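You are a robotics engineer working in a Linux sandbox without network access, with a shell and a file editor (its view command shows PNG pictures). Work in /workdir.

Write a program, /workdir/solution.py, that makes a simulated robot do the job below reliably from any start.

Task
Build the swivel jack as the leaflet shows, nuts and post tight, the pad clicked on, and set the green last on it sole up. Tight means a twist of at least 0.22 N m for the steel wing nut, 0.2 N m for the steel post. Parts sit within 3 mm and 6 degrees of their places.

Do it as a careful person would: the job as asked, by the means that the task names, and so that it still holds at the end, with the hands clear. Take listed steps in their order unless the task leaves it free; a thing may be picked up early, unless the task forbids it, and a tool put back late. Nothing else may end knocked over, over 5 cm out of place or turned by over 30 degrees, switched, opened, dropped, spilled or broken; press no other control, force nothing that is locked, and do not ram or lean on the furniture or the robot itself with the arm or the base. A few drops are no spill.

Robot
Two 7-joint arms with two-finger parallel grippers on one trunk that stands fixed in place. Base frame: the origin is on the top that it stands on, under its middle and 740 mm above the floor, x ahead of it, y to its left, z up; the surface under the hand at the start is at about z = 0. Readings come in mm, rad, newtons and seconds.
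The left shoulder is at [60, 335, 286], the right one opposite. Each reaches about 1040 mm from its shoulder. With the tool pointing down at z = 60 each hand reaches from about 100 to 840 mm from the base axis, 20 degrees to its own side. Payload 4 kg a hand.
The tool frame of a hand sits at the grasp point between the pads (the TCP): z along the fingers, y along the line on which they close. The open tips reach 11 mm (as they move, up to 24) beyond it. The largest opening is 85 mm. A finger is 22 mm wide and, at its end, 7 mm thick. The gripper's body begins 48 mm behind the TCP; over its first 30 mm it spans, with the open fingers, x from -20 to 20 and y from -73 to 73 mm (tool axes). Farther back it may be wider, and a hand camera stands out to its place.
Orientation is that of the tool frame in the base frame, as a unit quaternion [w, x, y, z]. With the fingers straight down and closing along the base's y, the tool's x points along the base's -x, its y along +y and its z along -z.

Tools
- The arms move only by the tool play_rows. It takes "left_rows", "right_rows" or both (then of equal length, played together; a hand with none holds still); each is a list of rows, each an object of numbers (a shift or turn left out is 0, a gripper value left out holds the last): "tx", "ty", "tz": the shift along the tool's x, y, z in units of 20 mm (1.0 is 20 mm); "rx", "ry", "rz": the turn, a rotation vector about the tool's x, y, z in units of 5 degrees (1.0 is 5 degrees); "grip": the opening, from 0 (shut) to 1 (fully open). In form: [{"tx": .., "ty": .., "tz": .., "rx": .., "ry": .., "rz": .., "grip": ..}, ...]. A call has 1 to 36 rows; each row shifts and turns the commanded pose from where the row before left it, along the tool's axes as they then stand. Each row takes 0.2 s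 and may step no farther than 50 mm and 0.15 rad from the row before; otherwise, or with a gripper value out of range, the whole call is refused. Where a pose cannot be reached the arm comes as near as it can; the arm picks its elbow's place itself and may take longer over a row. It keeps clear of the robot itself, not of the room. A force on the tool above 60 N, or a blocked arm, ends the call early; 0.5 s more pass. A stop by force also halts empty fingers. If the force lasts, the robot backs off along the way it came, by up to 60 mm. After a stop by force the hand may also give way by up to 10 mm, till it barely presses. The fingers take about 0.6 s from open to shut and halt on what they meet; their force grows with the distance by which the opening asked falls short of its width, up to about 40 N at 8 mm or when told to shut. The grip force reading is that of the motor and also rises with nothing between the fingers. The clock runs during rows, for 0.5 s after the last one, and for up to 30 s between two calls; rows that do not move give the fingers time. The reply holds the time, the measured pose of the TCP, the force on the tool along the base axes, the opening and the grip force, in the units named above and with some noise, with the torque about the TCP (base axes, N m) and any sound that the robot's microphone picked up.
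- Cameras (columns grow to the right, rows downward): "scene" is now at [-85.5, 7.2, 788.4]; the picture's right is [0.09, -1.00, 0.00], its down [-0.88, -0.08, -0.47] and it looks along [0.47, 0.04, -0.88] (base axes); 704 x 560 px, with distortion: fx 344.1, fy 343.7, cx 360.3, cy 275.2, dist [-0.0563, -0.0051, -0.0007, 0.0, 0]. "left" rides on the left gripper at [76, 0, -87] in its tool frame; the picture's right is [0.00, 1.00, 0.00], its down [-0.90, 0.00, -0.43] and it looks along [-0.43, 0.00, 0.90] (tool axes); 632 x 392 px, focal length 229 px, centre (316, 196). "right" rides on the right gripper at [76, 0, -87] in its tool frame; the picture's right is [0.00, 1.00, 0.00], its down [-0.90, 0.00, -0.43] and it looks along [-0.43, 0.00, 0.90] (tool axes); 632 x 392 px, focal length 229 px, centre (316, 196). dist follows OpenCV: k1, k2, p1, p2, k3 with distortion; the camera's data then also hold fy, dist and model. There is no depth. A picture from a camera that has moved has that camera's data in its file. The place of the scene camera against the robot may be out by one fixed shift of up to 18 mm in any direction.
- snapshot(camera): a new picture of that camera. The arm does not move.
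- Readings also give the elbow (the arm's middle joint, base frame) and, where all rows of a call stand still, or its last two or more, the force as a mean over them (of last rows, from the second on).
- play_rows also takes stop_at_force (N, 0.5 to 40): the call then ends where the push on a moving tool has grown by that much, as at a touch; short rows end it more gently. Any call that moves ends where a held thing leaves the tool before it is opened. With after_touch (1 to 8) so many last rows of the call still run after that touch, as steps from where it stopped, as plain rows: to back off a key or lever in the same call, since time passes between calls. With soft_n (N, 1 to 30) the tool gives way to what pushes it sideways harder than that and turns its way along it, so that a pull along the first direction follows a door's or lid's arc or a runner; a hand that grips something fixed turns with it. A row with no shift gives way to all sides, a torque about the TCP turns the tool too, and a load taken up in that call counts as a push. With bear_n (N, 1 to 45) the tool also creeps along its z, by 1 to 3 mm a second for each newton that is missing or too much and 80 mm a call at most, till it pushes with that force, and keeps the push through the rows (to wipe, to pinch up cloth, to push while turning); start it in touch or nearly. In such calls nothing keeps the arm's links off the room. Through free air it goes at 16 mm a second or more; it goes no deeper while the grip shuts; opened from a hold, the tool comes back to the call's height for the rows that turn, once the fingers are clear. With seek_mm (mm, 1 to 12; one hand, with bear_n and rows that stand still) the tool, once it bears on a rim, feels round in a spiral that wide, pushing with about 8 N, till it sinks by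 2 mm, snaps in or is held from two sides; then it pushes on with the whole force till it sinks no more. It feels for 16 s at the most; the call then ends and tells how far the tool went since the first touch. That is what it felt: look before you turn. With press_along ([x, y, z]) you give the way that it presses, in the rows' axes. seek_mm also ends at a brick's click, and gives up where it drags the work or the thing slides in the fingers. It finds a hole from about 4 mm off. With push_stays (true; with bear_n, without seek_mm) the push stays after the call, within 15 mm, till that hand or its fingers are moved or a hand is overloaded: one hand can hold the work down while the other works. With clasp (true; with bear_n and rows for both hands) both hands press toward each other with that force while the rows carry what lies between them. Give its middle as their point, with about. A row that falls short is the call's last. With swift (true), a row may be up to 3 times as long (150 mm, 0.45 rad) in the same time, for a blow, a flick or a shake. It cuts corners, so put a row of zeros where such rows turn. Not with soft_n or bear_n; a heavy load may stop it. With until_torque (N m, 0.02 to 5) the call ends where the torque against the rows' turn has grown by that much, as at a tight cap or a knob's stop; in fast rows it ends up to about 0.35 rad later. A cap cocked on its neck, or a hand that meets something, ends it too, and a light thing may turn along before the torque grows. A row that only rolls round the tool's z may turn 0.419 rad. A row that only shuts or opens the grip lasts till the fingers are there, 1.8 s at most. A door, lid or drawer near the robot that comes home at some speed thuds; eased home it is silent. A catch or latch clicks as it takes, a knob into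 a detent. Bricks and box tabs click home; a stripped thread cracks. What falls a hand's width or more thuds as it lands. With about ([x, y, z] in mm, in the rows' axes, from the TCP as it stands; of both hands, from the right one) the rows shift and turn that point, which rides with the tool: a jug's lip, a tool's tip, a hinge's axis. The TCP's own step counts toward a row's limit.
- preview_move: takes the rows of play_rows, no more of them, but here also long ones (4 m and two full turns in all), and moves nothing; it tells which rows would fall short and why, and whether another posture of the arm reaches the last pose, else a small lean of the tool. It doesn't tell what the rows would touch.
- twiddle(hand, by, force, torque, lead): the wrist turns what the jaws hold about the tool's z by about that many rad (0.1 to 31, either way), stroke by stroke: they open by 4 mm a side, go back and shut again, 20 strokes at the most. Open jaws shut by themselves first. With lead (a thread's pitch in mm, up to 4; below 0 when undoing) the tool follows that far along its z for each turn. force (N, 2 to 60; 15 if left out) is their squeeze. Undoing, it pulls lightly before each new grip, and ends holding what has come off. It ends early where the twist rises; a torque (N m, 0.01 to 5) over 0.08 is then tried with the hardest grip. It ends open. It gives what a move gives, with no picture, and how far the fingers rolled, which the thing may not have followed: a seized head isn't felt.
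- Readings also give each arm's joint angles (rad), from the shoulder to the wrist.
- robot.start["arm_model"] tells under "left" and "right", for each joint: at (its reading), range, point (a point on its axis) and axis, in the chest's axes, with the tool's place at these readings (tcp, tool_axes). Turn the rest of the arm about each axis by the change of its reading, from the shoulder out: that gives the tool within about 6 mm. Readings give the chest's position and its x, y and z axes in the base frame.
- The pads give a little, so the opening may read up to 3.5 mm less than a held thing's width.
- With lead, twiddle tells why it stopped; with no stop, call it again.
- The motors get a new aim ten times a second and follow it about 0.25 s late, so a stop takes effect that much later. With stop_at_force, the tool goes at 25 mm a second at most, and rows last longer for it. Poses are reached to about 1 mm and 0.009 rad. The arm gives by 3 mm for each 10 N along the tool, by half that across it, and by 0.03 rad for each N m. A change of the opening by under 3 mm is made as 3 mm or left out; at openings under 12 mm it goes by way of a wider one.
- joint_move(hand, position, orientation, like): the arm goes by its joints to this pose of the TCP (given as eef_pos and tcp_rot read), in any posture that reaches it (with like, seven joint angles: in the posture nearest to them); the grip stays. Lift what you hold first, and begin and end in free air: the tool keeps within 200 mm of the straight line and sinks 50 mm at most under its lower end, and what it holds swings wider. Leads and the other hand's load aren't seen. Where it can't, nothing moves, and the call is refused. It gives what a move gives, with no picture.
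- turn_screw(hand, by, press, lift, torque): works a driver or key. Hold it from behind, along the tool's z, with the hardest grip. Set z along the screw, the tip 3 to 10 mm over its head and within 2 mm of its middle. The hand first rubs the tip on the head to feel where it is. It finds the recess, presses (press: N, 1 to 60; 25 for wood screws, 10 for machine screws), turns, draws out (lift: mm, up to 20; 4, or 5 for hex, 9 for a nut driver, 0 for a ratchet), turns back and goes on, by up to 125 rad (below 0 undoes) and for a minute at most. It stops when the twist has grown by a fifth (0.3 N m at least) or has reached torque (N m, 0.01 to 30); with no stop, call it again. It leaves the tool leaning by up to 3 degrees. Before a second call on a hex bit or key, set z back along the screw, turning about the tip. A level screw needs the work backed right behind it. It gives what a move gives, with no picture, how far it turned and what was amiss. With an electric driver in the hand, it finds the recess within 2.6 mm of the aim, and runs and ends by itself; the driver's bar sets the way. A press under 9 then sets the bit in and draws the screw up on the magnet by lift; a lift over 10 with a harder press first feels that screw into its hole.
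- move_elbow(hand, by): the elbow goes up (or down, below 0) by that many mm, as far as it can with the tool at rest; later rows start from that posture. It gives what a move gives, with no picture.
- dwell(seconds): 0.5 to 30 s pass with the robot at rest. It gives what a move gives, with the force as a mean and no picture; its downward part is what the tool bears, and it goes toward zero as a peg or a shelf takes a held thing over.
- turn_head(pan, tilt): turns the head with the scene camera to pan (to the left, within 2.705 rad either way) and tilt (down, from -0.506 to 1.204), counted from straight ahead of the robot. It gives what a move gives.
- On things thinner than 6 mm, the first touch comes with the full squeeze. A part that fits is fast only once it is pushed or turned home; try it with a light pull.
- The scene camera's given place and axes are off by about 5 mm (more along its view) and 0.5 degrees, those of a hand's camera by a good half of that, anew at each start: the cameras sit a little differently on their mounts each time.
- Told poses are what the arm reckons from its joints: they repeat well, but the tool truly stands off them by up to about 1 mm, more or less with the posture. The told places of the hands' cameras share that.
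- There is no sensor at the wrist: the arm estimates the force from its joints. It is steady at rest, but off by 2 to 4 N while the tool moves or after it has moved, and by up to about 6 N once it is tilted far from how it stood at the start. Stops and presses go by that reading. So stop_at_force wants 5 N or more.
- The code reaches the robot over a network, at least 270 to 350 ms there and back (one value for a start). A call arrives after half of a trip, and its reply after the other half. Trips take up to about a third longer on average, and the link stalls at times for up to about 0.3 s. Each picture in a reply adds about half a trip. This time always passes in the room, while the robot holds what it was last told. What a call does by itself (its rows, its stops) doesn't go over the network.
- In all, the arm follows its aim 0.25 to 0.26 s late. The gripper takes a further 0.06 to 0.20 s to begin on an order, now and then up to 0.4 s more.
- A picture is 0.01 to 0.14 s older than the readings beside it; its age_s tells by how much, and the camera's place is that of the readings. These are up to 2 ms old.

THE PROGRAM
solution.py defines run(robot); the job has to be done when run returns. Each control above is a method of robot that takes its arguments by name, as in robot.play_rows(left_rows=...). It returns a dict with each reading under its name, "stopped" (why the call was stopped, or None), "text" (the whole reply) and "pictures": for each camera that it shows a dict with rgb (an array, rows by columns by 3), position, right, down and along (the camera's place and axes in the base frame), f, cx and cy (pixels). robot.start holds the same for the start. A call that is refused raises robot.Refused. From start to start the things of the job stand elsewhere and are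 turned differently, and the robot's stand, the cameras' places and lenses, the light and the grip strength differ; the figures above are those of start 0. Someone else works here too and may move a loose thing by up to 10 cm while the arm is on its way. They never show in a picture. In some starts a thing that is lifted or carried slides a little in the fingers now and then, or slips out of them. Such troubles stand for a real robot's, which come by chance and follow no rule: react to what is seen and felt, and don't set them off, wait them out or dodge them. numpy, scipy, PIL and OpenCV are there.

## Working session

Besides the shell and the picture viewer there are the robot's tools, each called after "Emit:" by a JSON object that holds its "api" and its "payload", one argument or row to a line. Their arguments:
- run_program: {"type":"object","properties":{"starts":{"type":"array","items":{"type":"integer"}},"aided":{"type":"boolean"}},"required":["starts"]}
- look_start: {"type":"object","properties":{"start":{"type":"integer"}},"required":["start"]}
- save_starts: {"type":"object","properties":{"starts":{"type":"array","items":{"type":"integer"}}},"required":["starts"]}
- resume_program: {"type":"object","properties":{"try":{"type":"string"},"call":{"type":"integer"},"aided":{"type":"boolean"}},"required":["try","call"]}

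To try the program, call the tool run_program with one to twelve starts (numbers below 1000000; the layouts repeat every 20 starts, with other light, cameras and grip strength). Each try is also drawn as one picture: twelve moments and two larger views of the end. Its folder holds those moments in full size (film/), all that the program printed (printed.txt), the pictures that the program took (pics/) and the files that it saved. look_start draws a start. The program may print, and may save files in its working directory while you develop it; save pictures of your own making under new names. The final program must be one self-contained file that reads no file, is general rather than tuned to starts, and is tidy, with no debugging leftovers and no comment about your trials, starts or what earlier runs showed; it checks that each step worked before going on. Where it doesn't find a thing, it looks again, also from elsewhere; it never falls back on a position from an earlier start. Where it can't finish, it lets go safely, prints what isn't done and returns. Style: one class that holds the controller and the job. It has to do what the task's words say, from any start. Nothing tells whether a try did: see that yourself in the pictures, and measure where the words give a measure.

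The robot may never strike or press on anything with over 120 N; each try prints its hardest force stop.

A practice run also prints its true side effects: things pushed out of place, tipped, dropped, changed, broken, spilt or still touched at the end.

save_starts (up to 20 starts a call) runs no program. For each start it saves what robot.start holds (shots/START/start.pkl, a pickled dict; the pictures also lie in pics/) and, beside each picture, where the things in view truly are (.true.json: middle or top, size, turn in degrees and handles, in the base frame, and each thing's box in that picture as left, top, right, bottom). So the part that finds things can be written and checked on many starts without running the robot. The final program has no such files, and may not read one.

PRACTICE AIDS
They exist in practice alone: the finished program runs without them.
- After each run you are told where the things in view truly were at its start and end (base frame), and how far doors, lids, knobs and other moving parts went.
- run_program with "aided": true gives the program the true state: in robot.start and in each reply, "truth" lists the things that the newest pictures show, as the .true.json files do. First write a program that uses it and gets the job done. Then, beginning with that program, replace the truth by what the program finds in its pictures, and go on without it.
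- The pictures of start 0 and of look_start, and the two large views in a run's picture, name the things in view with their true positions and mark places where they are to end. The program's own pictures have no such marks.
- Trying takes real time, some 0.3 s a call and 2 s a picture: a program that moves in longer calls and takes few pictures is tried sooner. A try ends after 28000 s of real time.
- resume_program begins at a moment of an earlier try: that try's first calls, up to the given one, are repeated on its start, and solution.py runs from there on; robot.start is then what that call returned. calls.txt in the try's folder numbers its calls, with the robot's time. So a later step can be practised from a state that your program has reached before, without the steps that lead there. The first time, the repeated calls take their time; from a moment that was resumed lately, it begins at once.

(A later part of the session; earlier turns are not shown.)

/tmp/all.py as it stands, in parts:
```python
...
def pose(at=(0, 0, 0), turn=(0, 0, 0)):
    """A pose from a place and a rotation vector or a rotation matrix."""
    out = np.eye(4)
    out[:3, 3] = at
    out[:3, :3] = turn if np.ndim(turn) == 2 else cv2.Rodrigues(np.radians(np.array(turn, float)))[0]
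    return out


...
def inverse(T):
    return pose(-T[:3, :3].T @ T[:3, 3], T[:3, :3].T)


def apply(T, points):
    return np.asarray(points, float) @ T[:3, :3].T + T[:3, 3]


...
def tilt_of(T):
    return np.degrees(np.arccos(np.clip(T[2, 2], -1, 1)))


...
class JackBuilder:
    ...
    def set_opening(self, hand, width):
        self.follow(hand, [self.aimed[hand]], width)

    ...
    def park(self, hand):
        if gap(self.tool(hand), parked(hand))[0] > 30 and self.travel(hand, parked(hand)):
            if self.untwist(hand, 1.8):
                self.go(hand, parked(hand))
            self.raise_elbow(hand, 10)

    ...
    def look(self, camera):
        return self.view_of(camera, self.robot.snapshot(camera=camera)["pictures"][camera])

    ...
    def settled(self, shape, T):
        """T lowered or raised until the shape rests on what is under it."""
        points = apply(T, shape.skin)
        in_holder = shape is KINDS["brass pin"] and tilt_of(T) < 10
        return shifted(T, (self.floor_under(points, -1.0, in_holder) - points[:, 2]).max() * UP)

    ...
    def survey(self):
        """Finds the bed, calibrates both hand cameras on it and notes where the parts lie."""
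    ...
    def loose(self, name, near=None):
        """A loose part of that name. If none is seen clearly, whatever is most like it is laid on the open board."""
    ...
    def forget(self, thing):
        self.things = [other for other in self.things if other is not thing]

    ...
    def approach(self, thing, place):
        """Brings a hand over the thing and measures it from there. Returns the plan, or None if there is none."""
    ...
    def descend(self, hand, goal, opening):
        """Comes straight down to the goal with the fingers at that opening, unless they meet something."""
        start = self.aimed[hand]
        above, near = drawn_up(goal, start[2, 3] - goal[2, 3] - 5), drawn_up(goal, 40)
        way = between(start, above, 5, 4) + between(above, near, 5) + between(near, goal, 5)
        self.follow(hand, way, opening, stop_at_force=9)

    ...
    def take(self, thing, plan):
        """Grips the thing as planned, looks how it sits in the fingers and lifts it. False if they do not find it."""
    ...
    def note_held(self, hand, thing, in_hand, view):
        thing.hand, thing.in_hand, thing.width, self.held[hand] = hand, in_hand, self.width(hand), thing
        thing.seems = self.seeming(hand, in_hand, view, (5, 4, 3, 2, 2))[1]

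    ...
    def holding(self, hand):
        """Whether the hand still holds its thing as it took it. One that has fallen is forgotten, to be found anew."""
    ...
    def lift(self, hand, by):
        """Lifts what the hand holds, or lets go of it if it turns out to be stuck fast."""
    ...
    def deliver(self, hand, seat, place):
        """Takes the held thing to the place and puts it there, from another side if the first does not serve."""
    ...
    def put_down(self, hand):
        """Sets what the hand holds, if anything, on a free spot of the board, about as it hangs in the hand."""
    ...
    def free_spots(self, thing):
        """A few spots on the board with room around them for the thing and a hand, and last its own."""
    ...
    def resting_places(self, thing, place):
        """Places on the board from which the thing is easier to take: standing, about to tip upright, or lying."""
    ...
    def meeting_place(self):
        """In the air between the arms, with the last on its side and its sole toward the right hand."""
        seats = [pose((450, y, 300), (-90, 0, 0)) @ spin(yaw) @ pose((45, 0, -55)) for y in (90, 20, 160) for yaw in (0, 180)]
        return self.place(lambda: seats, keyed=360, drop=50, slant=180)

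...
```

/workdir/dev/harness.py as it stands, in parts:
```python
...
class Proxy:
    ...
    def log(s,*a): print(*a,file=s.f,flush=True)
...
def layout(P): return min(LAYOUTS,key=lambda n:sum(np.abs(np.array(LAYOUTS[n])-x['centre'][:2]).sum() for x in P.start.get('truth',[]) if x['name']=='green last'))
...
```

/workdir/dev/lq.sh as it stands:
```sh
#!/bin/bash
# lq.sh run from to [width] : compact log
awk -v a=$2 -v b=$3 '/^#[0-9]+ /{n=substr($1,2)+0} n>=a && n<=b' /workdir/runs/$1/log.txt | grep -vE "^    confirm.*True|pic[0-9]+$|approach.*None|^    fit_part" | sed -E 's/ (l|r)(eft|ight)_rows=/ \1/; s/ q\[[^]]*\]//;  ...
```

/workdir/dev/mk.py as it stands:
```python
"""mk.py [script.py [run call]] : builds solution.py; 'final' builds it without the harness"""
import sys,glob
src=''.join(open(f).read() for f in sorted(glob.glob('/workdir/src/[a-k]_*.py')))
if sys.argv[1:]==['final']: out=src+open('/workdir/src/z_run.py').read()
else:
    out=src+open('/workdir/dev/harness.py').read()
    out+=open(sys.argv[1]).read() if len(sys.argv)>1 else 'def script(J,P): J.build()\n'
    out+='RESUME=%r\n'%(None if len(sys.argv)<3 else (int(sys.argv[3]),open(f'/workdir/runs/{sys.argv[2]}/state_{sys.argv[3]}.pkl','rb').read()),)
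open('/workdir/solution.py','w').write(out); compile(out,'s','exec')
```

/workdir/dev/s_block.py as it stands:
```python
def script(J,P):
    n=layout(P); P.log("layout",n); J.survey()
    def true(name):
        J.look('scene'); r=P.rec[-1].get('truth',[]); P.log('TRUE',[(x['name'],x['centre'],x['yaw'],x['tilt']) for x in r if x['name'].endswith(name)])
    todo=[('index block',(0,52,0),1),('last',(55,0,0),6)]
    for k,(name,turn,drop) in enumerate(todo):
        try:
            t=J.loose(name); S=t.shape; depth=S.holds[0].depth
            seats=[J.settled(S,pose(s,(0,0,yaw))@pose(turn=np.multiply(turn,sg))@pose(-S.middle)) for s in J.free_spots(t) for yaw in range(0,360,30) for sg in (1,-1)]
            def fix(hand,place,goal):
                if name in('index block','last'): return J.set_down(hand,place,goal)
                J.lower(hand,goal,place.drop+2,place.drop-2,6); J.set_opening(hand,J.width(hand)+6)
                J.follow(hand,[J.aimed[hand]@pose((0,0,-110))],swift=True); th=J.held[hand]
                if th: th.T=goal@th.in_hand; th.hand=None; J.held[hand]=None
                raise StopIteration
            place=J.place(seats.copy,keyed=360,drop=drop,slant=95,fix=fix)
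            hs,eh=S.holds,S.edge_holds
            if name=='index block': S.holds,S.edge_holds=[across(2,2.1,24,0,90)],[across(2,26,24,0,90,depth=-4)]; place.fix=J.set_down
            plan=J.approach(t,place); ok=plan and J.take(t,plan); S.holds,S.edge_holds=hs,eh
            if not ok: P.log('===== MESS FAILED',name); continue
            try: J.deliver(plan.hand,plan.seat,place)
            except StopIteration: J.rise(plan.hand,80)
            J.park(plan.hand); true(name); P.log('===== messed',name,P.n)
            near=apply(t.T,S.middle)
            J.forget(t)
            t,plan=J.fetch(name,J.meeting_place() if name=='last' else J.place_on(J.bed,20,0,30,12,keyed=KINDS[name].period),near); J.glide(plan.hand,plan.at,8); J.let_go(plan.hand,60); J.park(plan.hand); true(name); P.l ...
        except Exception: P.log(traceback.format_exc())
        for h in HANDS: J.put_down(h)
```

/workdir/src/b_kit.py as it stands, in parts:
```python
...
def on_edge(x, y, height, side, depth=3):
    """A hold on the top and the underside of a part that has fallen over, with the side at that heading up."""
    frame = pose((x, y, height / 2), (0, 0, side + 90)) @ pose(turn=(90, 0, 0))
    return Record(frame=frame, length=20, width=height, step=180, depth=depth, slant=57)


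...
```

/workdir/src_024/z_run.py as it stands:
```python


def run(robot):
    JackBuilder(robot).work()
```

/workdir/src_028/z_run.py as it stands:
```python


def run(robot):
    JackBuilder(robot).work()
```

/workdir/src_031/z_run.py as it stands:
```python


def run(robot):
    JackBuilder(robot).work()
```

```bash
cd /workdir && grep -E "^#(81|82|83|84|102|103|104|126|127|128|129) |held index" runs/035_start46/log.txt | cut -c1-330; grep -E "^#(102|103|104) " runs/034_start46/log.txt | cut -c1-250
```

```text
    held index block w24.4 in_hand [ 0.   0.2 29.5] seems [ 1.5  0.2 -1.6] turn 1.4
    held index block w26.0 in_hand [ 0.9  0.5 29.1] seems [ 1.6 -0.  -0.7] turn -0.6
#81 t164 c0  left_rows=3 p[405.5, 366.2, 53.9] F[-1.2, -0.6, -0.4] M[-0.38, -0.11, -0.16] w26.0 g42.7 q[0.6, 0.9, 0.0, 2.0, 0.9, 1.1, -1.4] 
#82 t166 c0  left_rows=7 stop_at_force=12 p[405.4, 365.6, 48.7] F[0.0, -1.0, 8.3] M[-0.33, -0.19, 0.14] w26.0 g42.7 q[0.6, 0.9, 0.0, 2.0, 0.9, 1.1, -1.4] 
#83 t168 c0  left_rows=1 p[405.3, 365.5, 48.7] F[0.5, -0.4, 1.4] M[-0.3, -0.11, 0.13] w31.3 g0.0 q[0.6, 0.9, 0.0, 2.0, 0.9, 1.1, -1.4] 
#84 t171 c0  left_rows=12 p[406.6, 328.9, 71.1] F[0.6, -0.2, 0.7] M[-0.33, 0.12, 0.2] w31.3 g0.1 q[0.6, 0.9, 0.0, 1.9, 0.8, 1.2, -1.3] 
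    held index block w26.5 in_hand [ 0.4  0.1 28.7] seems [ 0.4  0.  -1.2] turn -0.6
#102 t200 c0  left_rows=3 p[406.3, 366.5, 53.6] F[-1.3, -0.1, -0.5] M[-0.46, -0.08, 0.02] w26.5 g42.5 q[0.6, 0.9, 0.1, 2.0, 0.9, 1.1, -1.3] 
#103 t202 c0  left_rows=7 stop_at_force=12 p[405.9, 366.0, 48.7] F[-2.0, -1.0, 9.9] M[0.05, -0.11, 0.16] w26.5 g43.1 q[0.6, 0.9, 0.1, 2.0, 0.9, 1.1, -1.3] 
#104 t205 c0  left_rows=1 p[405.9, 365.8, 48.7] F[-1.8, -0.3, 0.3] M[-0.09, -0.26, -0.01] w31.3 g0.1 q[0.6, 0.9, 0.1, 2.0, 0.9, 1.1, -1.3] 
    held index block w26.5 in_hand [-0.   0.4 28.5] seems [ 0.3 -0.  -1. ] turn 0.3
#126 t238 c0  left_rows=3 p[406.4, 366.8, 53.0] F[-0.6, -0.6, -1.6] M[-0.22, -0.15, 0.06] w26.5 g42.9 q[0.6, 0.9, 0.1, 2.0, 0.9, 1.0, -1.3] 
#127 t241 c0  left_rows=7 stop_at_force=12 p[407.5, 366.0, 48.6] F[-3.5, -1.3, 9.0] M[-0.12, -0.42, 0.03] w26.5 g42.1 q[0.6, 0.9, 0.1, 2.0, 0.8, 1.1, -1.3] 
#128 t242 c0  left_rows=1 p[407.5, 366.0, 48.6] F[-1.0, 0.6, 0.6] M[-0.21, -0.27, 0.01] w31.5 g0.1 q[0.6, 0.9, 0.1, 2.0, 0.8, 1.0, -1.3] 
#129 t246 c0  left_rows=12 p[408.2, 329.3, 70.0] F[-0.3, -0.5, 0.5] M[-0.19, -0.11, 0.16] w31.3 g0.0 q[0.7, 0.9, 0.0, 1.9, 0.8, 1.2, -1.3] 
    held index block w23.9 in_hand [-1.1  0.4 15.4] seems [-0.3  0.1  0.8] turn 0.9
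#102 t206 c0  left_rows=3 p[407.7, 367.2, 51.7] F[-1.2, 0.3, -1.5] M[-0.39, -0.14, 0.13] w26.5 g42.7 q[0.5, 0.9, -0.0, 2.0, 0.9, 1.1, -1.3] 
#103 t208 c0  left_rows=7 stop_at_force=6 p[407.1, 367.3, 45.9] F[1.2, 0.4, 3.3] M[-0.24, -0.25, 0.13] w26.5 g43.0 q[0.5, 0.9, 0.0, 2.0, 0.9, 1.1, -1.3] 
#104 t209 c0  left_rows=1 p[406.5, 367.4, 44.4] F[-1.8, -0.6, 0.7] M[-0.15, -0.05, -0.12] w31.5 g0.0 q[0.5, 0.9, 0.0, 2.0, 0.9, 1.1, -1.3] 
```

```bash
cd /workdir && cat > dev/s_last.py <<'EOF'
def script(J,P):
    n=layout(P); P.log("layout",n); J.survey()
    def true(name):
        J.look('scene'); r=P.rec[-1].get('truth',[]); P.log('TRUE',[(x['name'],x['centre'],x['yaw'],x['tilt']) for x in r if x['name'].endswith(name)])
    name='last'; t=J.loose(name); S=t.shape
    seats=[J.settled(S,pose(s,(0,0,yaw))@pose(turn=(55*sg,0,0))@pose(-S.middle)) for s in J.free_spots(t) for yaw in range(0,360,30) for sg in (1,-1)]
    place=J.place(seats.copy,keyed=360,drop=6,slant=95,fix=J.set_down)
    plan=J.approach(t,place); J.take(t,plan); J.deliver(plan.hand,plan.seat,place); J.park(plan.hand); true(name); P.log('===== messed',name,P.n)
    for x,w in ((24,59),(44,46),(34,49)) if n%2 else ((44,46),(34,49),(24,59)):
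        S.edge_holds=[on_edge(x,0,w,side,0) for side in (90,-90)]
        near=apply(t.T,S.middle); J.forget(t); t=J.loose(name,near)
        if tilt_of(t.T)<20: break
        for target in J.resting_places(t,J.meeting_place()):
            plan=J.approach(t,target)
            if plan: break
        P.log('===== try',x,w)
        if not plan: continue
        J.descend(plan.hand,plan.at,plan.opening); J.set_opening(plan.hand,0); t.grip=plan.grip
        J.note_held(plan.hand,t,inverse(plan.grip),J.look(plan.hand)); J.lift(plan.hand,40); true(name)
        if J.holding(plan.hand): J.deliver(plan.hand,plan.seat,target)
        J.put_down(plan.hand); J.park(plan.hand); true(name)
EOF
python3 dev/mk.py dev/s_last.py
```

```text
(no output)
```

Emit:
{"api": "run_program", "payload": {
  "starts": [45,46],
  "aided": true
}}

```text
start 45: the program ran to its end; ended at 252 s after 148 calls; force stops 0; side effects: none; picture: runs/036_start45/film.png
truly, at the start (base frame, mm): spindle foot middle [253.0, 358.0, 40.0], turned -90.0 degrees; steel washer middle [223.0, 535.0, 22.0], turned -90.0 degrees; steel washer middle [273.0, 535.0, 22.0], turned -90.0 degrees; index block middle [202.0, 483.0, 25.0], turned -77.0 degrees; brass bearing ring middle [223.0, -224.0, 16.0], turned -76.0 degrees; swivel arm middle [412.0, 219.0, 63.0], turned -71.0 degrees; black collar middle [128.0, -82.0, 4.0], turned -153.0 degrees; brass last pin middle [438.0, -27.0, 33.0], turned -90.0 degrees; red index pin middle [395.0, 27.0, 21.0], turned 122.0 degrees; long toe sleeve middle [407.0, 80.0, 41.0], turned -92.0 degrees; yellow spacer middle [292.0, -224.0, 17.0], turned -34.0 degrees; yellow spacer middle [251.0, -4.0, 17.0], turned 40.0 degrees; toe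 saddle middle [441.0, -272.0, 16.0], turned -171.0 degrees; green last middle [406.0, 499.0, 66.0], turned 100.0 degrees; steel wing nut middle [132.0, 22.0, 9.0], turned 178.0 degrees; steel wing nut middle [206.0, -60.0, 21.0], turned 149.0 degrees
truly, at the end (base frame, mm): spindle foot middle [253.0, 358.0, 40.0], turned -90.0 degrees; steel washer middle [223.0, 535.0, 22.0], turned -90.0 degrees; steel washer middle [273.0, 535.0, 22.0], turned -90.0 degrees; index block middle [202.0, 483.0, 25.0], turned -77.0 degrees; brass bearing ring middle [223.0, -224.0, 16.0], turned -76.0 degrees; swivel arm middle [412.0, 219.0, 63.0], turned -71.0 degrees; black collar middle [128.0, -82.0, 4.0], turned -153.0 degrees; red index pin middle [394.0, 28.0, 21.0], turned 122.0 degrees; long toe sleeve middle [407.0, 80.0, 41.0], turned -92.0 degrees; yellow spacer middle [292.0, -224.0, 17.0], turned -34.0 degrees; yellow spacer middle [251.0, -4.0, 17.0], turned 40.0 degrees; toe saddle middle [441.0, -272.0, 16.0], turned -170.0 degrees; green last middle [535.0, 422.0, 35.0], turned 33.0 degrees; steel wing nut middle [132.0, 22.0, 9.0], turned 178.0 degrees; steel wing nut middle [203.0, -59.0, 20.0], turned 149.0 degrees; steel post middle [117.0, 73.0, 14.0], turned 159.0 degrees

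start 46: the program ran to its end; ended at 393 s after 200 calls; force stops 0; side effects: none; picture: runs/036_start46/film.png
truly, at the start (base frame, mm): spindle foot middle [303.0, 308.0, 40.0], turned -90.0 degrees; steel washer middle [273.0, 485.0, 22.0], turned -90.0 degrees; steel washer middle [323.0, 485.0, 22.0], turned -90.0 degrees; index block middle [452.0, 281.0, 25.0], turned -102.0 degrees; brass bearing ring middle [119.0, -194.0, 4.0], turned 24.0 degrees; swivel arm middle [428.0, 133.0, 63.0], turned -99.0 degrees; black collar middle [334.0, -95.0, 16.0], turned 118.0 degrees; brass last pin middle [488.0, -77.0, 33.0], turned -90.0 degrees; red index pin middle [461.0, -268.0, 21.0], turned 82.0 degrees; long toe sleeve middle [419.0, -166.0, 41.0], turned -69.0 degrees; yellow spacer middle [273.0, -94.0, 17.0], turned 101.0 degrees; yellow spacer middle [107.0, 37.0, 5.0], turned 67.0 degrees; toe saddle middle [436.0, -87.0, 23.0], turned -27.0 degrees; green last middle [518.0, 468.0, 66.0], turned 81.0 degrees; steel wing nut middle [200.0, 21.0, 9.0], turned -45.0 degrees; steel wing nut middle [339.0, -274.0, 21.0], turned -58.0 degrees
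truly, at the end (base frame, mm): spindle foot middle [303.0, 308.0, 40.0], turned -90.0 degrees; steel washer middle [273.0, 485.0, 22.0], turned -90.0 degrees; steel washer middle [323.0, 485.0, 22.0], turned -90.0 degrees; index block middle [452.0, 281.0, 25.0], turned -102.0 degrees; brass bearing ring middle [119.0, -194.0, 4.0], turned 24.0 degrees; swivel arm middle [428.0, 133.0, 63.0], turned -99.0 degrees; black collar middle [334.0, -95.0, 16.0], turned 118.0 degrees; brass last pin middle [488.0, -77.0, 33.0], turned -90.0 degrees; red index pin middle [461.0, -267.0, 21.0], turned 82.0 degrees; long toe sleeve middle [419.0, -166.0, 41.0], turned -69.0 degrees; yellow spacer middle [273.0, -94.0, 17.0], turned 101.0 degrees; yellow spacer middle [107.0, 37.0, 5.0], turned 67.0 degrees; toe saddle middle [436.0, -87.0, 23.0], turned -27.0 degrees; green last middle [694.0, 491.0, 32.0], turned -81.0 degrees; steel wing nut middle [200.0, 21.0, 9.0], turned -45.0 degrees; steel wing nut middle [337.0, -272.0, 20.0], turned -58.0 degrees
File "solution.py", line 2311, in script
    near=apply(t.T,S.middle); J.forget(t); t=J.loose(name,near)
                                             ~~~~~~~^^^^^^^^^^^
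  File "solution.py", line 1231, in loose
    raise RuntimeError(f"the {name} was not found")
RuntimeError: the last was not found
```

```bash
cd /workdir; for r in runs/036_*; do echo == $r; sed -n '/messed/,$p' $r/log.txt | grep -E "=====|TRUE|lower h|Error|take.*False|shift|put_down|held last|stop_at_force=1[24]"  | cut -c1-170; done
```

```text
== runs/036_start45
===== messed last 89
===== try 24 59
    held last w62.4 in_hand [-24.5  25.   18.6] seems [-1.   0.1 -3.8] turn -0.3
#100 t179 c0  left_rows=8 stop_at_force=14 p[422.8, 511.6, 109.3] F[0.9, -2.0, -3.3] M[0.08, 0.0, 0.04] w60.0 g34.4 q[-0.6, 0.5, -0.3, 2.0, 0.4, 0.6, -0.5] 
TRUE [('green last', [412.0, 482.0, 77.0], 22.0, 98)]
    put_down left -> None 
TRUE [('green last', [466.0, 455.0, 45.0], 51.0, 95)]
===== try 44 46
    held last w48.5 in_hand [-44.5  31.5  21.1] seems [-0.1  0.5 -3. ] turn 2.5
#128 t221 c0  left_rows=8 stop_at_force=14 p[471.3, 505.7, 113.1] F[1.2, 0.4, -3.6] M[-0.1, 0.09, -0.06] w46.8 g36.8 q[-0.5, 0.6, -0.3, 1.8, 0.4, 0.8, -0.9] 
TRUE [('green last', [463.0, 457.0, 72.0], 44.0, 97)]
    put_down left -> None 
TRUE [('green last', [535.0, 422.0, 35.0], 33.0, 101)]
===== try 34 49
== runs/036_start46
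===== messed last 64
===== try 44 46
    held last w47.1 in_hand [-43.4 -31.5  31.5] seems [-0.5 -0.4 -1.1] turn -1.5
#75 t160 c0  left_rows=8 stop_at_force=14 p[564.3, 481.6, 112.3] F[1.4, 2.4, -1.3] M[-0.24, 0.03, 0.04] w45.5 g41.4 q[-0.4, 0.8, -0.2, 1.4, -0.0, 1.1, -0.2] 
TRUE [('green last', [512.0, 479.0, 68.0], 38.0, 97)]
    put_down left -> None 
TRUE [('green last', [611.0, 515.0, 32.0], -70.0, 95)]
===== try 34 49
    held last w54.5 in_hand [34.5 30.  21.8] seems [ 0.4 -1.3 -0. ] turn 1.1
#108 t232 c0  left_rows=8 stop_at_force=14 p[596.1, 474.3, 100.6] F[-0.4, 1.2, -2.8] M[-0.22, -0.34, 0.26] w52.0 g40.0 q[-0.3, 0.8, -0.0, 1.3, -0.1, 1.1, -1.6] 
TRUE [('green last', [606.0, 514.0, 60.0], -62.0, 98)]
    put_down left -> None 
TRUE [('green last', [694.0, 491.0, 32.0], -81.0, 95)]
    raise RuntimeError(f"the {name} was not found")
RuntimeError: the last was not found
```

```bash
cd /workdir && dev/lq.sh 036_start45 96 140 170 | grep -v "spot\|confirm"; dev/lq.sh 036_start46 72 86 170 | grep -v "spot\|confirm"
```

```text
#97 t174 l14 sf=9 p[422.6,511.6,67.6] F[0.4,-0.4,1.3] Mz0.19 w76.8 
#98 t176 l1 p[423.1,511.8,68.5] F[1.4,0.4,1.6] Mz0.13 w62.4 
 held last w62.4 in_hand [-24.5 25. 18.6] seems [-1. 0.1 -3.8] turn -0.3
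#100 t179 l8 sf=14 p[422.8,511.6,109.3] F[0.9,-2.0,-3.3] Mz0.04 w60.0 
TRUE [('green last',[412.0,482.0,77.0],22.0,98)]
#103 t183 l15 p[433.4,494.7,100.8] F[-2.4,-2.9,-2.3] Mz0.7 w58.0 
#104 t184 l1 p[433.2,494.4,100.7] F[-2.3,-2.7,-2.5] Mz0.67 w58.0 
#105 t185 l1 p[433.2,494.4,100.6] F[-2.3,-2.7,-2.6] Mz0.66 w58.0 
#106 t186 l1 p[433.2,494.4,100.6] F[-2.4,-2.7,-2.6] Mz0.68 w58.0 
#107 t187 l2 p[433.4,494.1,131.5] F[-1.8,-2.0,-3.0] Mz0.6 w58.0 
#108 t190 move_elbow hand=left by=98.05990632179606 p[433.7,494.5,131.1] F[-2.5,-1.9,-2.3] Mz0.57 w58.0 
#110 t192 l2 p[423.3,514.4,119.2] F[-1.7,-3.1,-1.8] Mz0.58 w57.6 
#111 t194 l17 sf=7 p[423.4,514.8,94.2] F[-1.9,-3.6,-3.4] Mz0.62 w57.6 r8 FORCE
#112 t195 l1 p[423.4,514.2,95.0] F[-0.6,-3.1,1.4] Mz0.47 w67.2 
#113 t198 l12 p[406.0,549.8,115.7] F[-1.5,-4.9,0.3] Mz0.68 w67.2 
#114 t200 l3 p[405.8,549.9,175.9] F[-2.2,-2.2,-0.8] Mz0.5 w67.2 
 put_down left -> None 
#116 t204 l12 p[333.3,639.3,290.4] F[-0.1,-0.8,1.2] Mz0.1 w67.2 
TRUE [('green last',[466.0,455.0,45.0],51.0,95)]
#119 t206 l5 p[357.5,424.8,256.4] F[0.5,2.1,-0.1] Mz0.0 w85.2 
#122 t211 l5 p[471.0,505.7,136.4] F[-0.1,-0.9,1.0] Mz-0.15 w85.2 
 approach <last [424.4 488.8 49.6 90.8 38.9 41.9] s0.28> . -> <plan left c7.1 at[470.5 505.6 72.5] lean90 slant7 open64> 
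===== try 44 46
#125 t216 l14 sf=9 p[470.8,505.0,72.3] F[1.2,-0.3,1.2] Mz0.31 w63.9 
#126 t218 l1 p[471.3,505.4,73.0] F[1.0,0.7,1.4] Mz0.23 w48.5 
 held last w48.5 in_hand [-44.5 31.5 21.1] seems [-0.1 0.5 -3. ] turn 2.5
#128 t221 l8 sf=14 p[471.3,505.7,113.1] F[1.2,0.4,-3.6] Mz-0.06 w46.8 
TRUE [('green last',[463.0,457.0,72.0],44.0,97)]
#131 t227 l20 p[500.7,483.0,97.1] F[-3.1,-3.7,-1.7] Mz0.76 w44.0 
#132 t228 l1 p[500.6,482.8,97.1] F[-3.0,-3.8,-1.4] Mz0.81 w44.0 
#133 t229 l1 p[500.6,482.7,97.1] F[-3.0,-3.6,-1.4] Mz0.78 w44.0 
#134 t230 l1 p[500.6,482.7,97.1] F[-3.1,-3.6,-1.4] Mz0.78 w44.0 
#135 t231 l2 p[500.3,481.9,126.8] F[-2.8,-4.0,-4.6] Mz0.54 w43.2 
#136 t234 move_elbow hand=left by=127.39167919409539 p[500.8,482.0,126.9] F[-4.0,-2.1,-2.8] Mz0.7 w43.2 
#138 t236 l1 p[489.9,502.4,120.2] F[-1.0,-2.4,-2.2] Mz0.31 w43.2 
#139 t238 l17 sf=7 p[489.9,503.2,104.8] F[-2.3,-2.6,-3.8] Mz0.54 w43.2 r6 FORCE
#140 t239 l1 p[490.0,502.6,105.3] F[-2.3,-2.5,-0.5] Mz0.54 w53.6 
#72 t155 l14 sf=9 p[563.6,481.3,72.1] F[0.3,0.1,0.3] Mz0.08 w63.9 
#73 t157 l1 p[564.0,481.5,73.0] F[1.1,2.0,0.0] Mz-0.05 w47.1 
 held last w47.1 in_hand [-43.4 -31.5 31.5] seems [-0.5 -0.4 -1.1] turn -1.5
#75 t160 l8 sf=14 p[564.3,481.6,112.3] F[1.4,2.4,-1.3] Mz0.04 w45.5 
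TRUE [('green last',[512.0,479.0,68.0],38.0,97)]
#78 t170 l33 p[526.4,436.4,95.9] F[0.9,-1.0,1.7] Mz0.33 w41.6 
#79 t171 l1 p[526.2,436.2,95.6] F[1.3,-1.1,2.5] Mz0.3 w41.6 
#80 t172 l1 p[526.1,436.2,95.6] F[1.3,-1.4,2.7] Mz0.28 w41.6 
#81 t173 l1 p[526.1,436.2,95.6] F[1.2,-1.3,2.7] Mz0.28 w41.6 
#82 t174 l2 p[525.7,436.3,124.6] F[-0.4,-0.6,-3.8] Mz0.05 w41.6 
#83 t179 move_elbow hand=left by=228.76275569194075 p[526.0,435.8,124.7] F[-1.0,-0.7,-3.3] Mz0.15 w41.6 
#85 t180 l1 p[509.9,429.8,129.1] F[-1.2,0.0,-4.1] Mz0.05 w41.6 
#86 t184 l17 sf=7 p[510.4,431.1,94.4] F[0.2,1.5,-0.4] Mz0.18 w41.6 r11 FORCE
```

```bash
cd /workdir && ls && wc -l src/* && cat src/b_kit.py
```

```text
dev
pics
runs
shots
solution.py
src
src_013
src_014
src_015
src_016
src_017
src_019
src_021
src_024
src_028
src_031
start0
states
view
   181 src/a_geo.py
   157 src/b_kit.py
   151 src/c_vis.py
   112 src/d_find.py
   175 src/e_arm.py
   367 src/g_class.py
   303 src/h_job.py
   641 src/i_put.py
   121 src/k_build.py
     4 src/z_run.py
  2212 total
# ---------------------------------------------------------------- the kit

WOOD, GREY, TEAL, GREEN, GOLD, RED = range(6)
UPRIGHT, LYING, UPSIDE_DOWN = (0, 0, 0), (0, 90, 0), (0, 180, 0)
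SPINDLE, STUD, INDEX, ROD = -70, 53, 18, 70
BOARD_TOP, BED_LEVEL, STUD_TOP, SPINDLE_TOP = 12, 14, 33.2, 57
LEAD, TIGHT = 1.3, 0.28


def across(low, high, width, x=0, yaw=None, depth=None, slant=57):
    """A hold on an upright line of a part: from any side, or with the jaws closing along y turned by yaw."""
    return Record(frame=pose((x, 0, (low + high) / 2), (0, 0, yaw or 0)), length=high - low, width=width,
                  step=15 if yaw is None else 180, depth=depth or min(15, (high - low) / 2 + 6), slant=slant)


def end_to_end(radius, height):
    """A hold on both ends of a round part that lies with its x downward."""
    frame = pose((0, 0, height / 2), (0, -90, 0)) @ spin(90)
    return Record(frame=frame, length=1.4 * radius, width=height, step=180, depth=radius + 3, slant=57)


def on_edge(x, y, height, side, depth=3):
    """A hold on the top and the underside of a part that has fallen over, with the side at that heading up."""
    frame = pose((x, y, height / 2), (0, 0, side + 90)) @ pose(turn=(90, 0, 0))
    return Record(frame=frame, length=20, width=height, step=180, depth=depth, slant=57)


def kind(shape, holds=(), rests=(UPRIGHT,), period=0, **more):
    """A sort of part, with the ways in which it can be held and in which it usually rests on a flat floor.

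    period: the turn about its z after which it looks the same again; 0 if it is round.
    reversible: it is the same either way up.
    tumbles, edge_holds: how else it may rest after a fall, and how it can then be held to be stood up.
    twin: a turn about its middle after which only its holes tell how it lies.
    leans: angles from which it tips upright when it is let go.
    least: the likeness at which it counts as seen.
    plain: how far under its top its colour shows, if not all over. Steel mirrors the wood except where it faces up.
    """
    colour = shape.solids[0].colour
    usual = dict(reversible=False, tumbles=(), edge_holds=[], twin=None, leans=(0,), least=0.16,
                 plain=int(colour == GREY))
    shape = Record(**vars(shape), **{**usual, **more}, colour=colour, holds=holds, usual_rests=rests, period=period)
    shape.rests = *rests, *shape.tumbles
    coloured = np.vstack([piece.corners for piece in shape.solids if piece.colour == shape.colour])
    shape.body = (coloured.min(0) + coloured.max(0)) / 2
    return shape


def tumbled(shape, T):
    """Whether the part, flat on its floor, rests in a way that it only comes to by a fall."""
    erect = abs(T[2, 2]) if shape.reversible else T[2, 2]
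    return all(abs(erect - pose(turn=rest)[2, 2]) > 0.1 for rest in shape.usual_rests)


def tube(colour, outer, inner, height, **more):
    shape = model([(colour, turned((outer, 0), (outer, height)))], [(0, 0, inner, 0, height)])
    holds = [across(0, height, 2 * outer)] + (height > 2 * outer) * [end_to_end(outer, height)]
    return kind(shape, holds, reversible=True, **more)


def last_shape():
    """The last on its sole with the toe along x: level slices of the heel, upright ones of the forefoot."""
    def rounded_end(z, end, length, wide):
        a = np.radians(np.arange(-90, 91, 15))
        return np.c_[end + length * (1 - np.cos(a)), wide * np.sin(a), np.full(len(a), z)]

    def neck(z):
        return [rounded_end(z, -100, 32, 21.2), rounded_end(z, -7.3, -42, 21.2)]

    def forefoot(x, middle, wide, low, high):
        side = (0.94, 0), (1, 0.25), (0.96, 0.55), (0.83, 0.8), (0.59, 0.97)
        return [(x, middle + sign * wide * y, low + (high - low) * z) for y, z in side for sign in (-1, 1)]

    heel = [rounded_end(*row) for row in ((0, -107.2, 31, 28.1), (9, -110.7, 32, 29.8), (24, -112, 31, 28.7),
                                          (42, -109.8, 33.5, 27), (65, -104.6, 36.5, 24.7), (65, 7.3, -42, 24.2))]
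    front = [forefoot(*row) for row in (
        (-45, 0, 28.9, 0, 58), (-20, 0, 30.3, 0, 71), (0, 0, 33.7, 0, 58), (14, 0, 36.5, 0, 51), (30, 0, 39.1, 0, 45),
        (48, 0.6, 39.7, 0, 41.5), (64, 1.2, 38.5, 0.8, 36), (80, 2, 34, 2, 32.3), (95, 3, 25.8, 4.5, 29.8),
        (105, 3.6, 15.9, 6.8, 27.7), (111, 4, 4.2, 8.4, 23))]
    pieces = heel + neck(87) + front[:1], neck(84) + neck(LAST_HEIGHT), front[:3], front[2:5], front[4:]
    return model([(GREEN, np.vstack(piece)) for piece in pieces], [(LAST_HOLE, 0, 5.4, None, LAST_HEIGHT)], step=3)


LAST_HOLE, LAST_HEIGHT, WAIST = -64.7, 109, 66
WING = [(7, 2.4), (11.3, 2.4), (18, 10.4), (19, 17.5), (16.4, 20.7), (11.5, 20.5), (7, 11.7)]
ON_HUB, ON_BOTH_WINGS, ON_ONE_WING = (90, 0, 0), (121, 0, 0), ((89.1, -14.9, 14.9), (89.1, 14.9, -14.9))
LABEL = np.array([(45, -64.6, 10), (115.6, -64.6, 10), (115.6, -50.1, 10), (45, -50.1, 10)])
BED = kind(model(
    [(GREY, slab(250, 140, 10, 2))]
    + [(GREY, turned((4, 10), (4, STUD_TOP - 2), (3, STUD_TOP), x=SPINDLE, y=y)) for y in (-STUD, STUD)]
    + [(GREY, turned((3, 10), (3, 19.5), (1.7, 21.5), x=INDEX, y=y)) for y in (-38, 38)],
    marks=[(LABEL[:, :2], 10)], step=3), period=360)
THREAD_TIP = model([(GREY, turned((4, -7), (4, -2), (3, 0)))], marks=[(disc(3)[::2], 0)], step=1)
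KINDS = {
    "last": kind(
        last_shape(), [across(86, 109, 45.5, -48, 0)], period=360, least=0.08, leans=(0, 28, 34),
        tumbles=((95.4, -7.9, 0), (-95.4, -7.9, 0)), edge_holds=[on_edge(24, 0, 52, side, 0) for side in (90, -90)]),
    "swivel arm": kind(
        model([(TEAL, prism([disc(20), disc(15, 140)], 0, 14)), (GREY, turned((5, 14), (5, 100), (3.5, 102), x=140))],
              [(0, 0, 8.4, 0, 14), (88, 0, 4.2, 0, 14)]),
        [across(0, 14, 35.5, 64, 0)], period=360, leans=(0, 38, 44),
        tumbles=((90, 3.2, 0), (-90, 3.2, 0)), edge_holds=[on_edge(70, 0, 14, side) for side in (90, -90)]),
    "spindle foot": kind(
        model([(TEAL, prism([disc(15, 0, -STUD), box((-26, 26), (-11, 11), (0,))[:, :2], disc(15, 0, STUD)], 0, 10)),
               (TEAL, turned((20, 10), (20, 18))), (GREY, turned((8, 18), (8, 46.5), (6.5, 48))),
               (GREY, turned((4, 48), (4, SPINDLE_TOP - 2), (3, SPINDLE_TOP)))],
              [(0, y, 4.5, 0, 10) for y in (-STUD, STUD)]),
        [across(0, 10, 52, 0, 90)], period=180, leans=(0, 36, 48),
        tumbles=((0, 116, 0),), edge_holds=[on_edge(0, y, 10, side, -3) for y in (35, -35) for side in (0, 180)]),
    "saddle": kind(
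        model([(TEAL, turned((12.5, 0), (12.5, 12))), (TEAL, turned((18, 12), (18, 16))),
               (TEAL, turned((5.75, 16), (5.75, 22)))], [(0, 0, 5.5, 0, None)]),
        [across(11, 17, 36, depth=12)], tumbles=((0, 65.4, 0), UPSIDE_DOWN), leans=(0, 25)),
    "pad": kind(
        model([(RED, turned((16.7, 0), (17.6, 0.9), (17.6, 11.1), (16.7, 12)))], [(0, 0, 6.2, 0, None)]),
        [across(0, 12, 36)], tumbles=(LYING,), twin=UPSIDE_DOWN, leans=(0, 30)),
    "index pin": kind(
        model([(RED, turned((6.75, 38), (9, 44), (9, 50), (7, 52))), (RED, turned((8, 30), (8, 33), (6.75, 38))),
               (GREY, turned((3, 0), (4, 1.5), (4, 30)))]),
        [across(42, 52, 18), end_to_end(6, 52)], (UPRIGHT, LYING), leans=(), least=0.1),
    "bearing ring": tube(GOLD, 19.6, 8.4, 8, tumbles=(LYING,)),
    "spacer": tube(GOLD, 12.2, 5.5, 10, tumbles=(LYING,)),
    "brass pin": kind(
        model([(GOLD, turned((4.2, 0), (5, 1), (5.02, 21), (5, 41), (4.2, 42)))]),
        [across(22, 42, 10), end_to_end(5, 42)], (UPRIGHT, LYING), reversible=True, plain=22),
    "index block": kind(
        model([(GREY, slab(24, 100, 26, 3))], [(0, y, 3.2 if abs(y) > 20 else 4.25, 0, 26) for y in range(-38, 39, 19)]),
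        [across(2, 26, 24, 0, 90)], period=180, reversible=True, leans=(0, 35, 37),
        twin=LYING, edge_holds=[on_edge(0, 0, 26, side, -5) for side in (0, 180)]),
    "collar": tube(GREY, 15.7, 8.5, 8, tumbles=(LYING,)),
    "sleeve": tube(GREY, 11, 5.5, 58, rests=(UPRIGHT, LYING)),
    "post": kind(
        model([(GREY, turned((12.7, 0), (12.7, 28)))], [(0, 0, 4.9, None, 28), (0, 0, 3.8, 0, None)]),
        [across(6, 28, 25.4), end_to_end(12.7, 28)], (UPRIGHT, LYING), twin=UPSIDE_DOWN),
    "wing nut": kind(
        model([(GREY, turned((8.2, 0), (8.2, 9.8)))]
              + [(GREY, [(sign * x, y, z) for x, z in WING for y in (-1.8, 1.8)]) for sign in (-1, 1)],
              [(0, 0, 4.1, 0, 9.8)], step=1.5),
        [across(14, 21, 38, 0, 90, depth=12, slant=35)], (UPRIGHT, ON_BOTH_WINGS, ON_HUB, *ON_ONE_WING),
        period=180, leans=(0, 24, 36), least=0.2),
    "washer": tube(GREY, 11, 4.3, 4),
}
PAIRS, PLATES = ("spacer", "wing nut", "washer"), ("bed", "spindle foot", "index block", "swivel arm")

# What surrounds the bed, from the board's top under its middle. Parts can rest on the first three.
TAG = (-350, -72)
BOARD = model([(WOOD, box((-419, 419), (-82.5, 226), (-12, 0)))], step=50)
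RACK = model([(WOOD, box((-380, -364), (-46, 45), (0, 8)))], step=50)
HOLDER = model([(WOOD, box((168, 268), (169, 205), (0, 18)))], step=50)
LEAFLET = model([(GREY, [(x, y, z) for x in (-225, 225) for y, z in ((252, -12), (252, 8), (383, 240), (420, 240), (420, -12))]),
                 (GREY, box((-900, 900), (420, 500), (-12, 900)))], step=500)
FLANNEL = model([(RED, box((434, 700), (-100, 110), (-12, 28)))], step=500)
TRUNK = model([(GREY, turned((58, 0), (58, 136), sides=12)), (GREY, box((-66, 85), (-32, 43), (64, 136))),
               (GREY, turned((53, 136), (53, 800), sides=12))]
              + [(GREY, turned((52, 0), (52, 340), x=60, y=y, sides=12)) for y in (-335, 335)], step=500)
```

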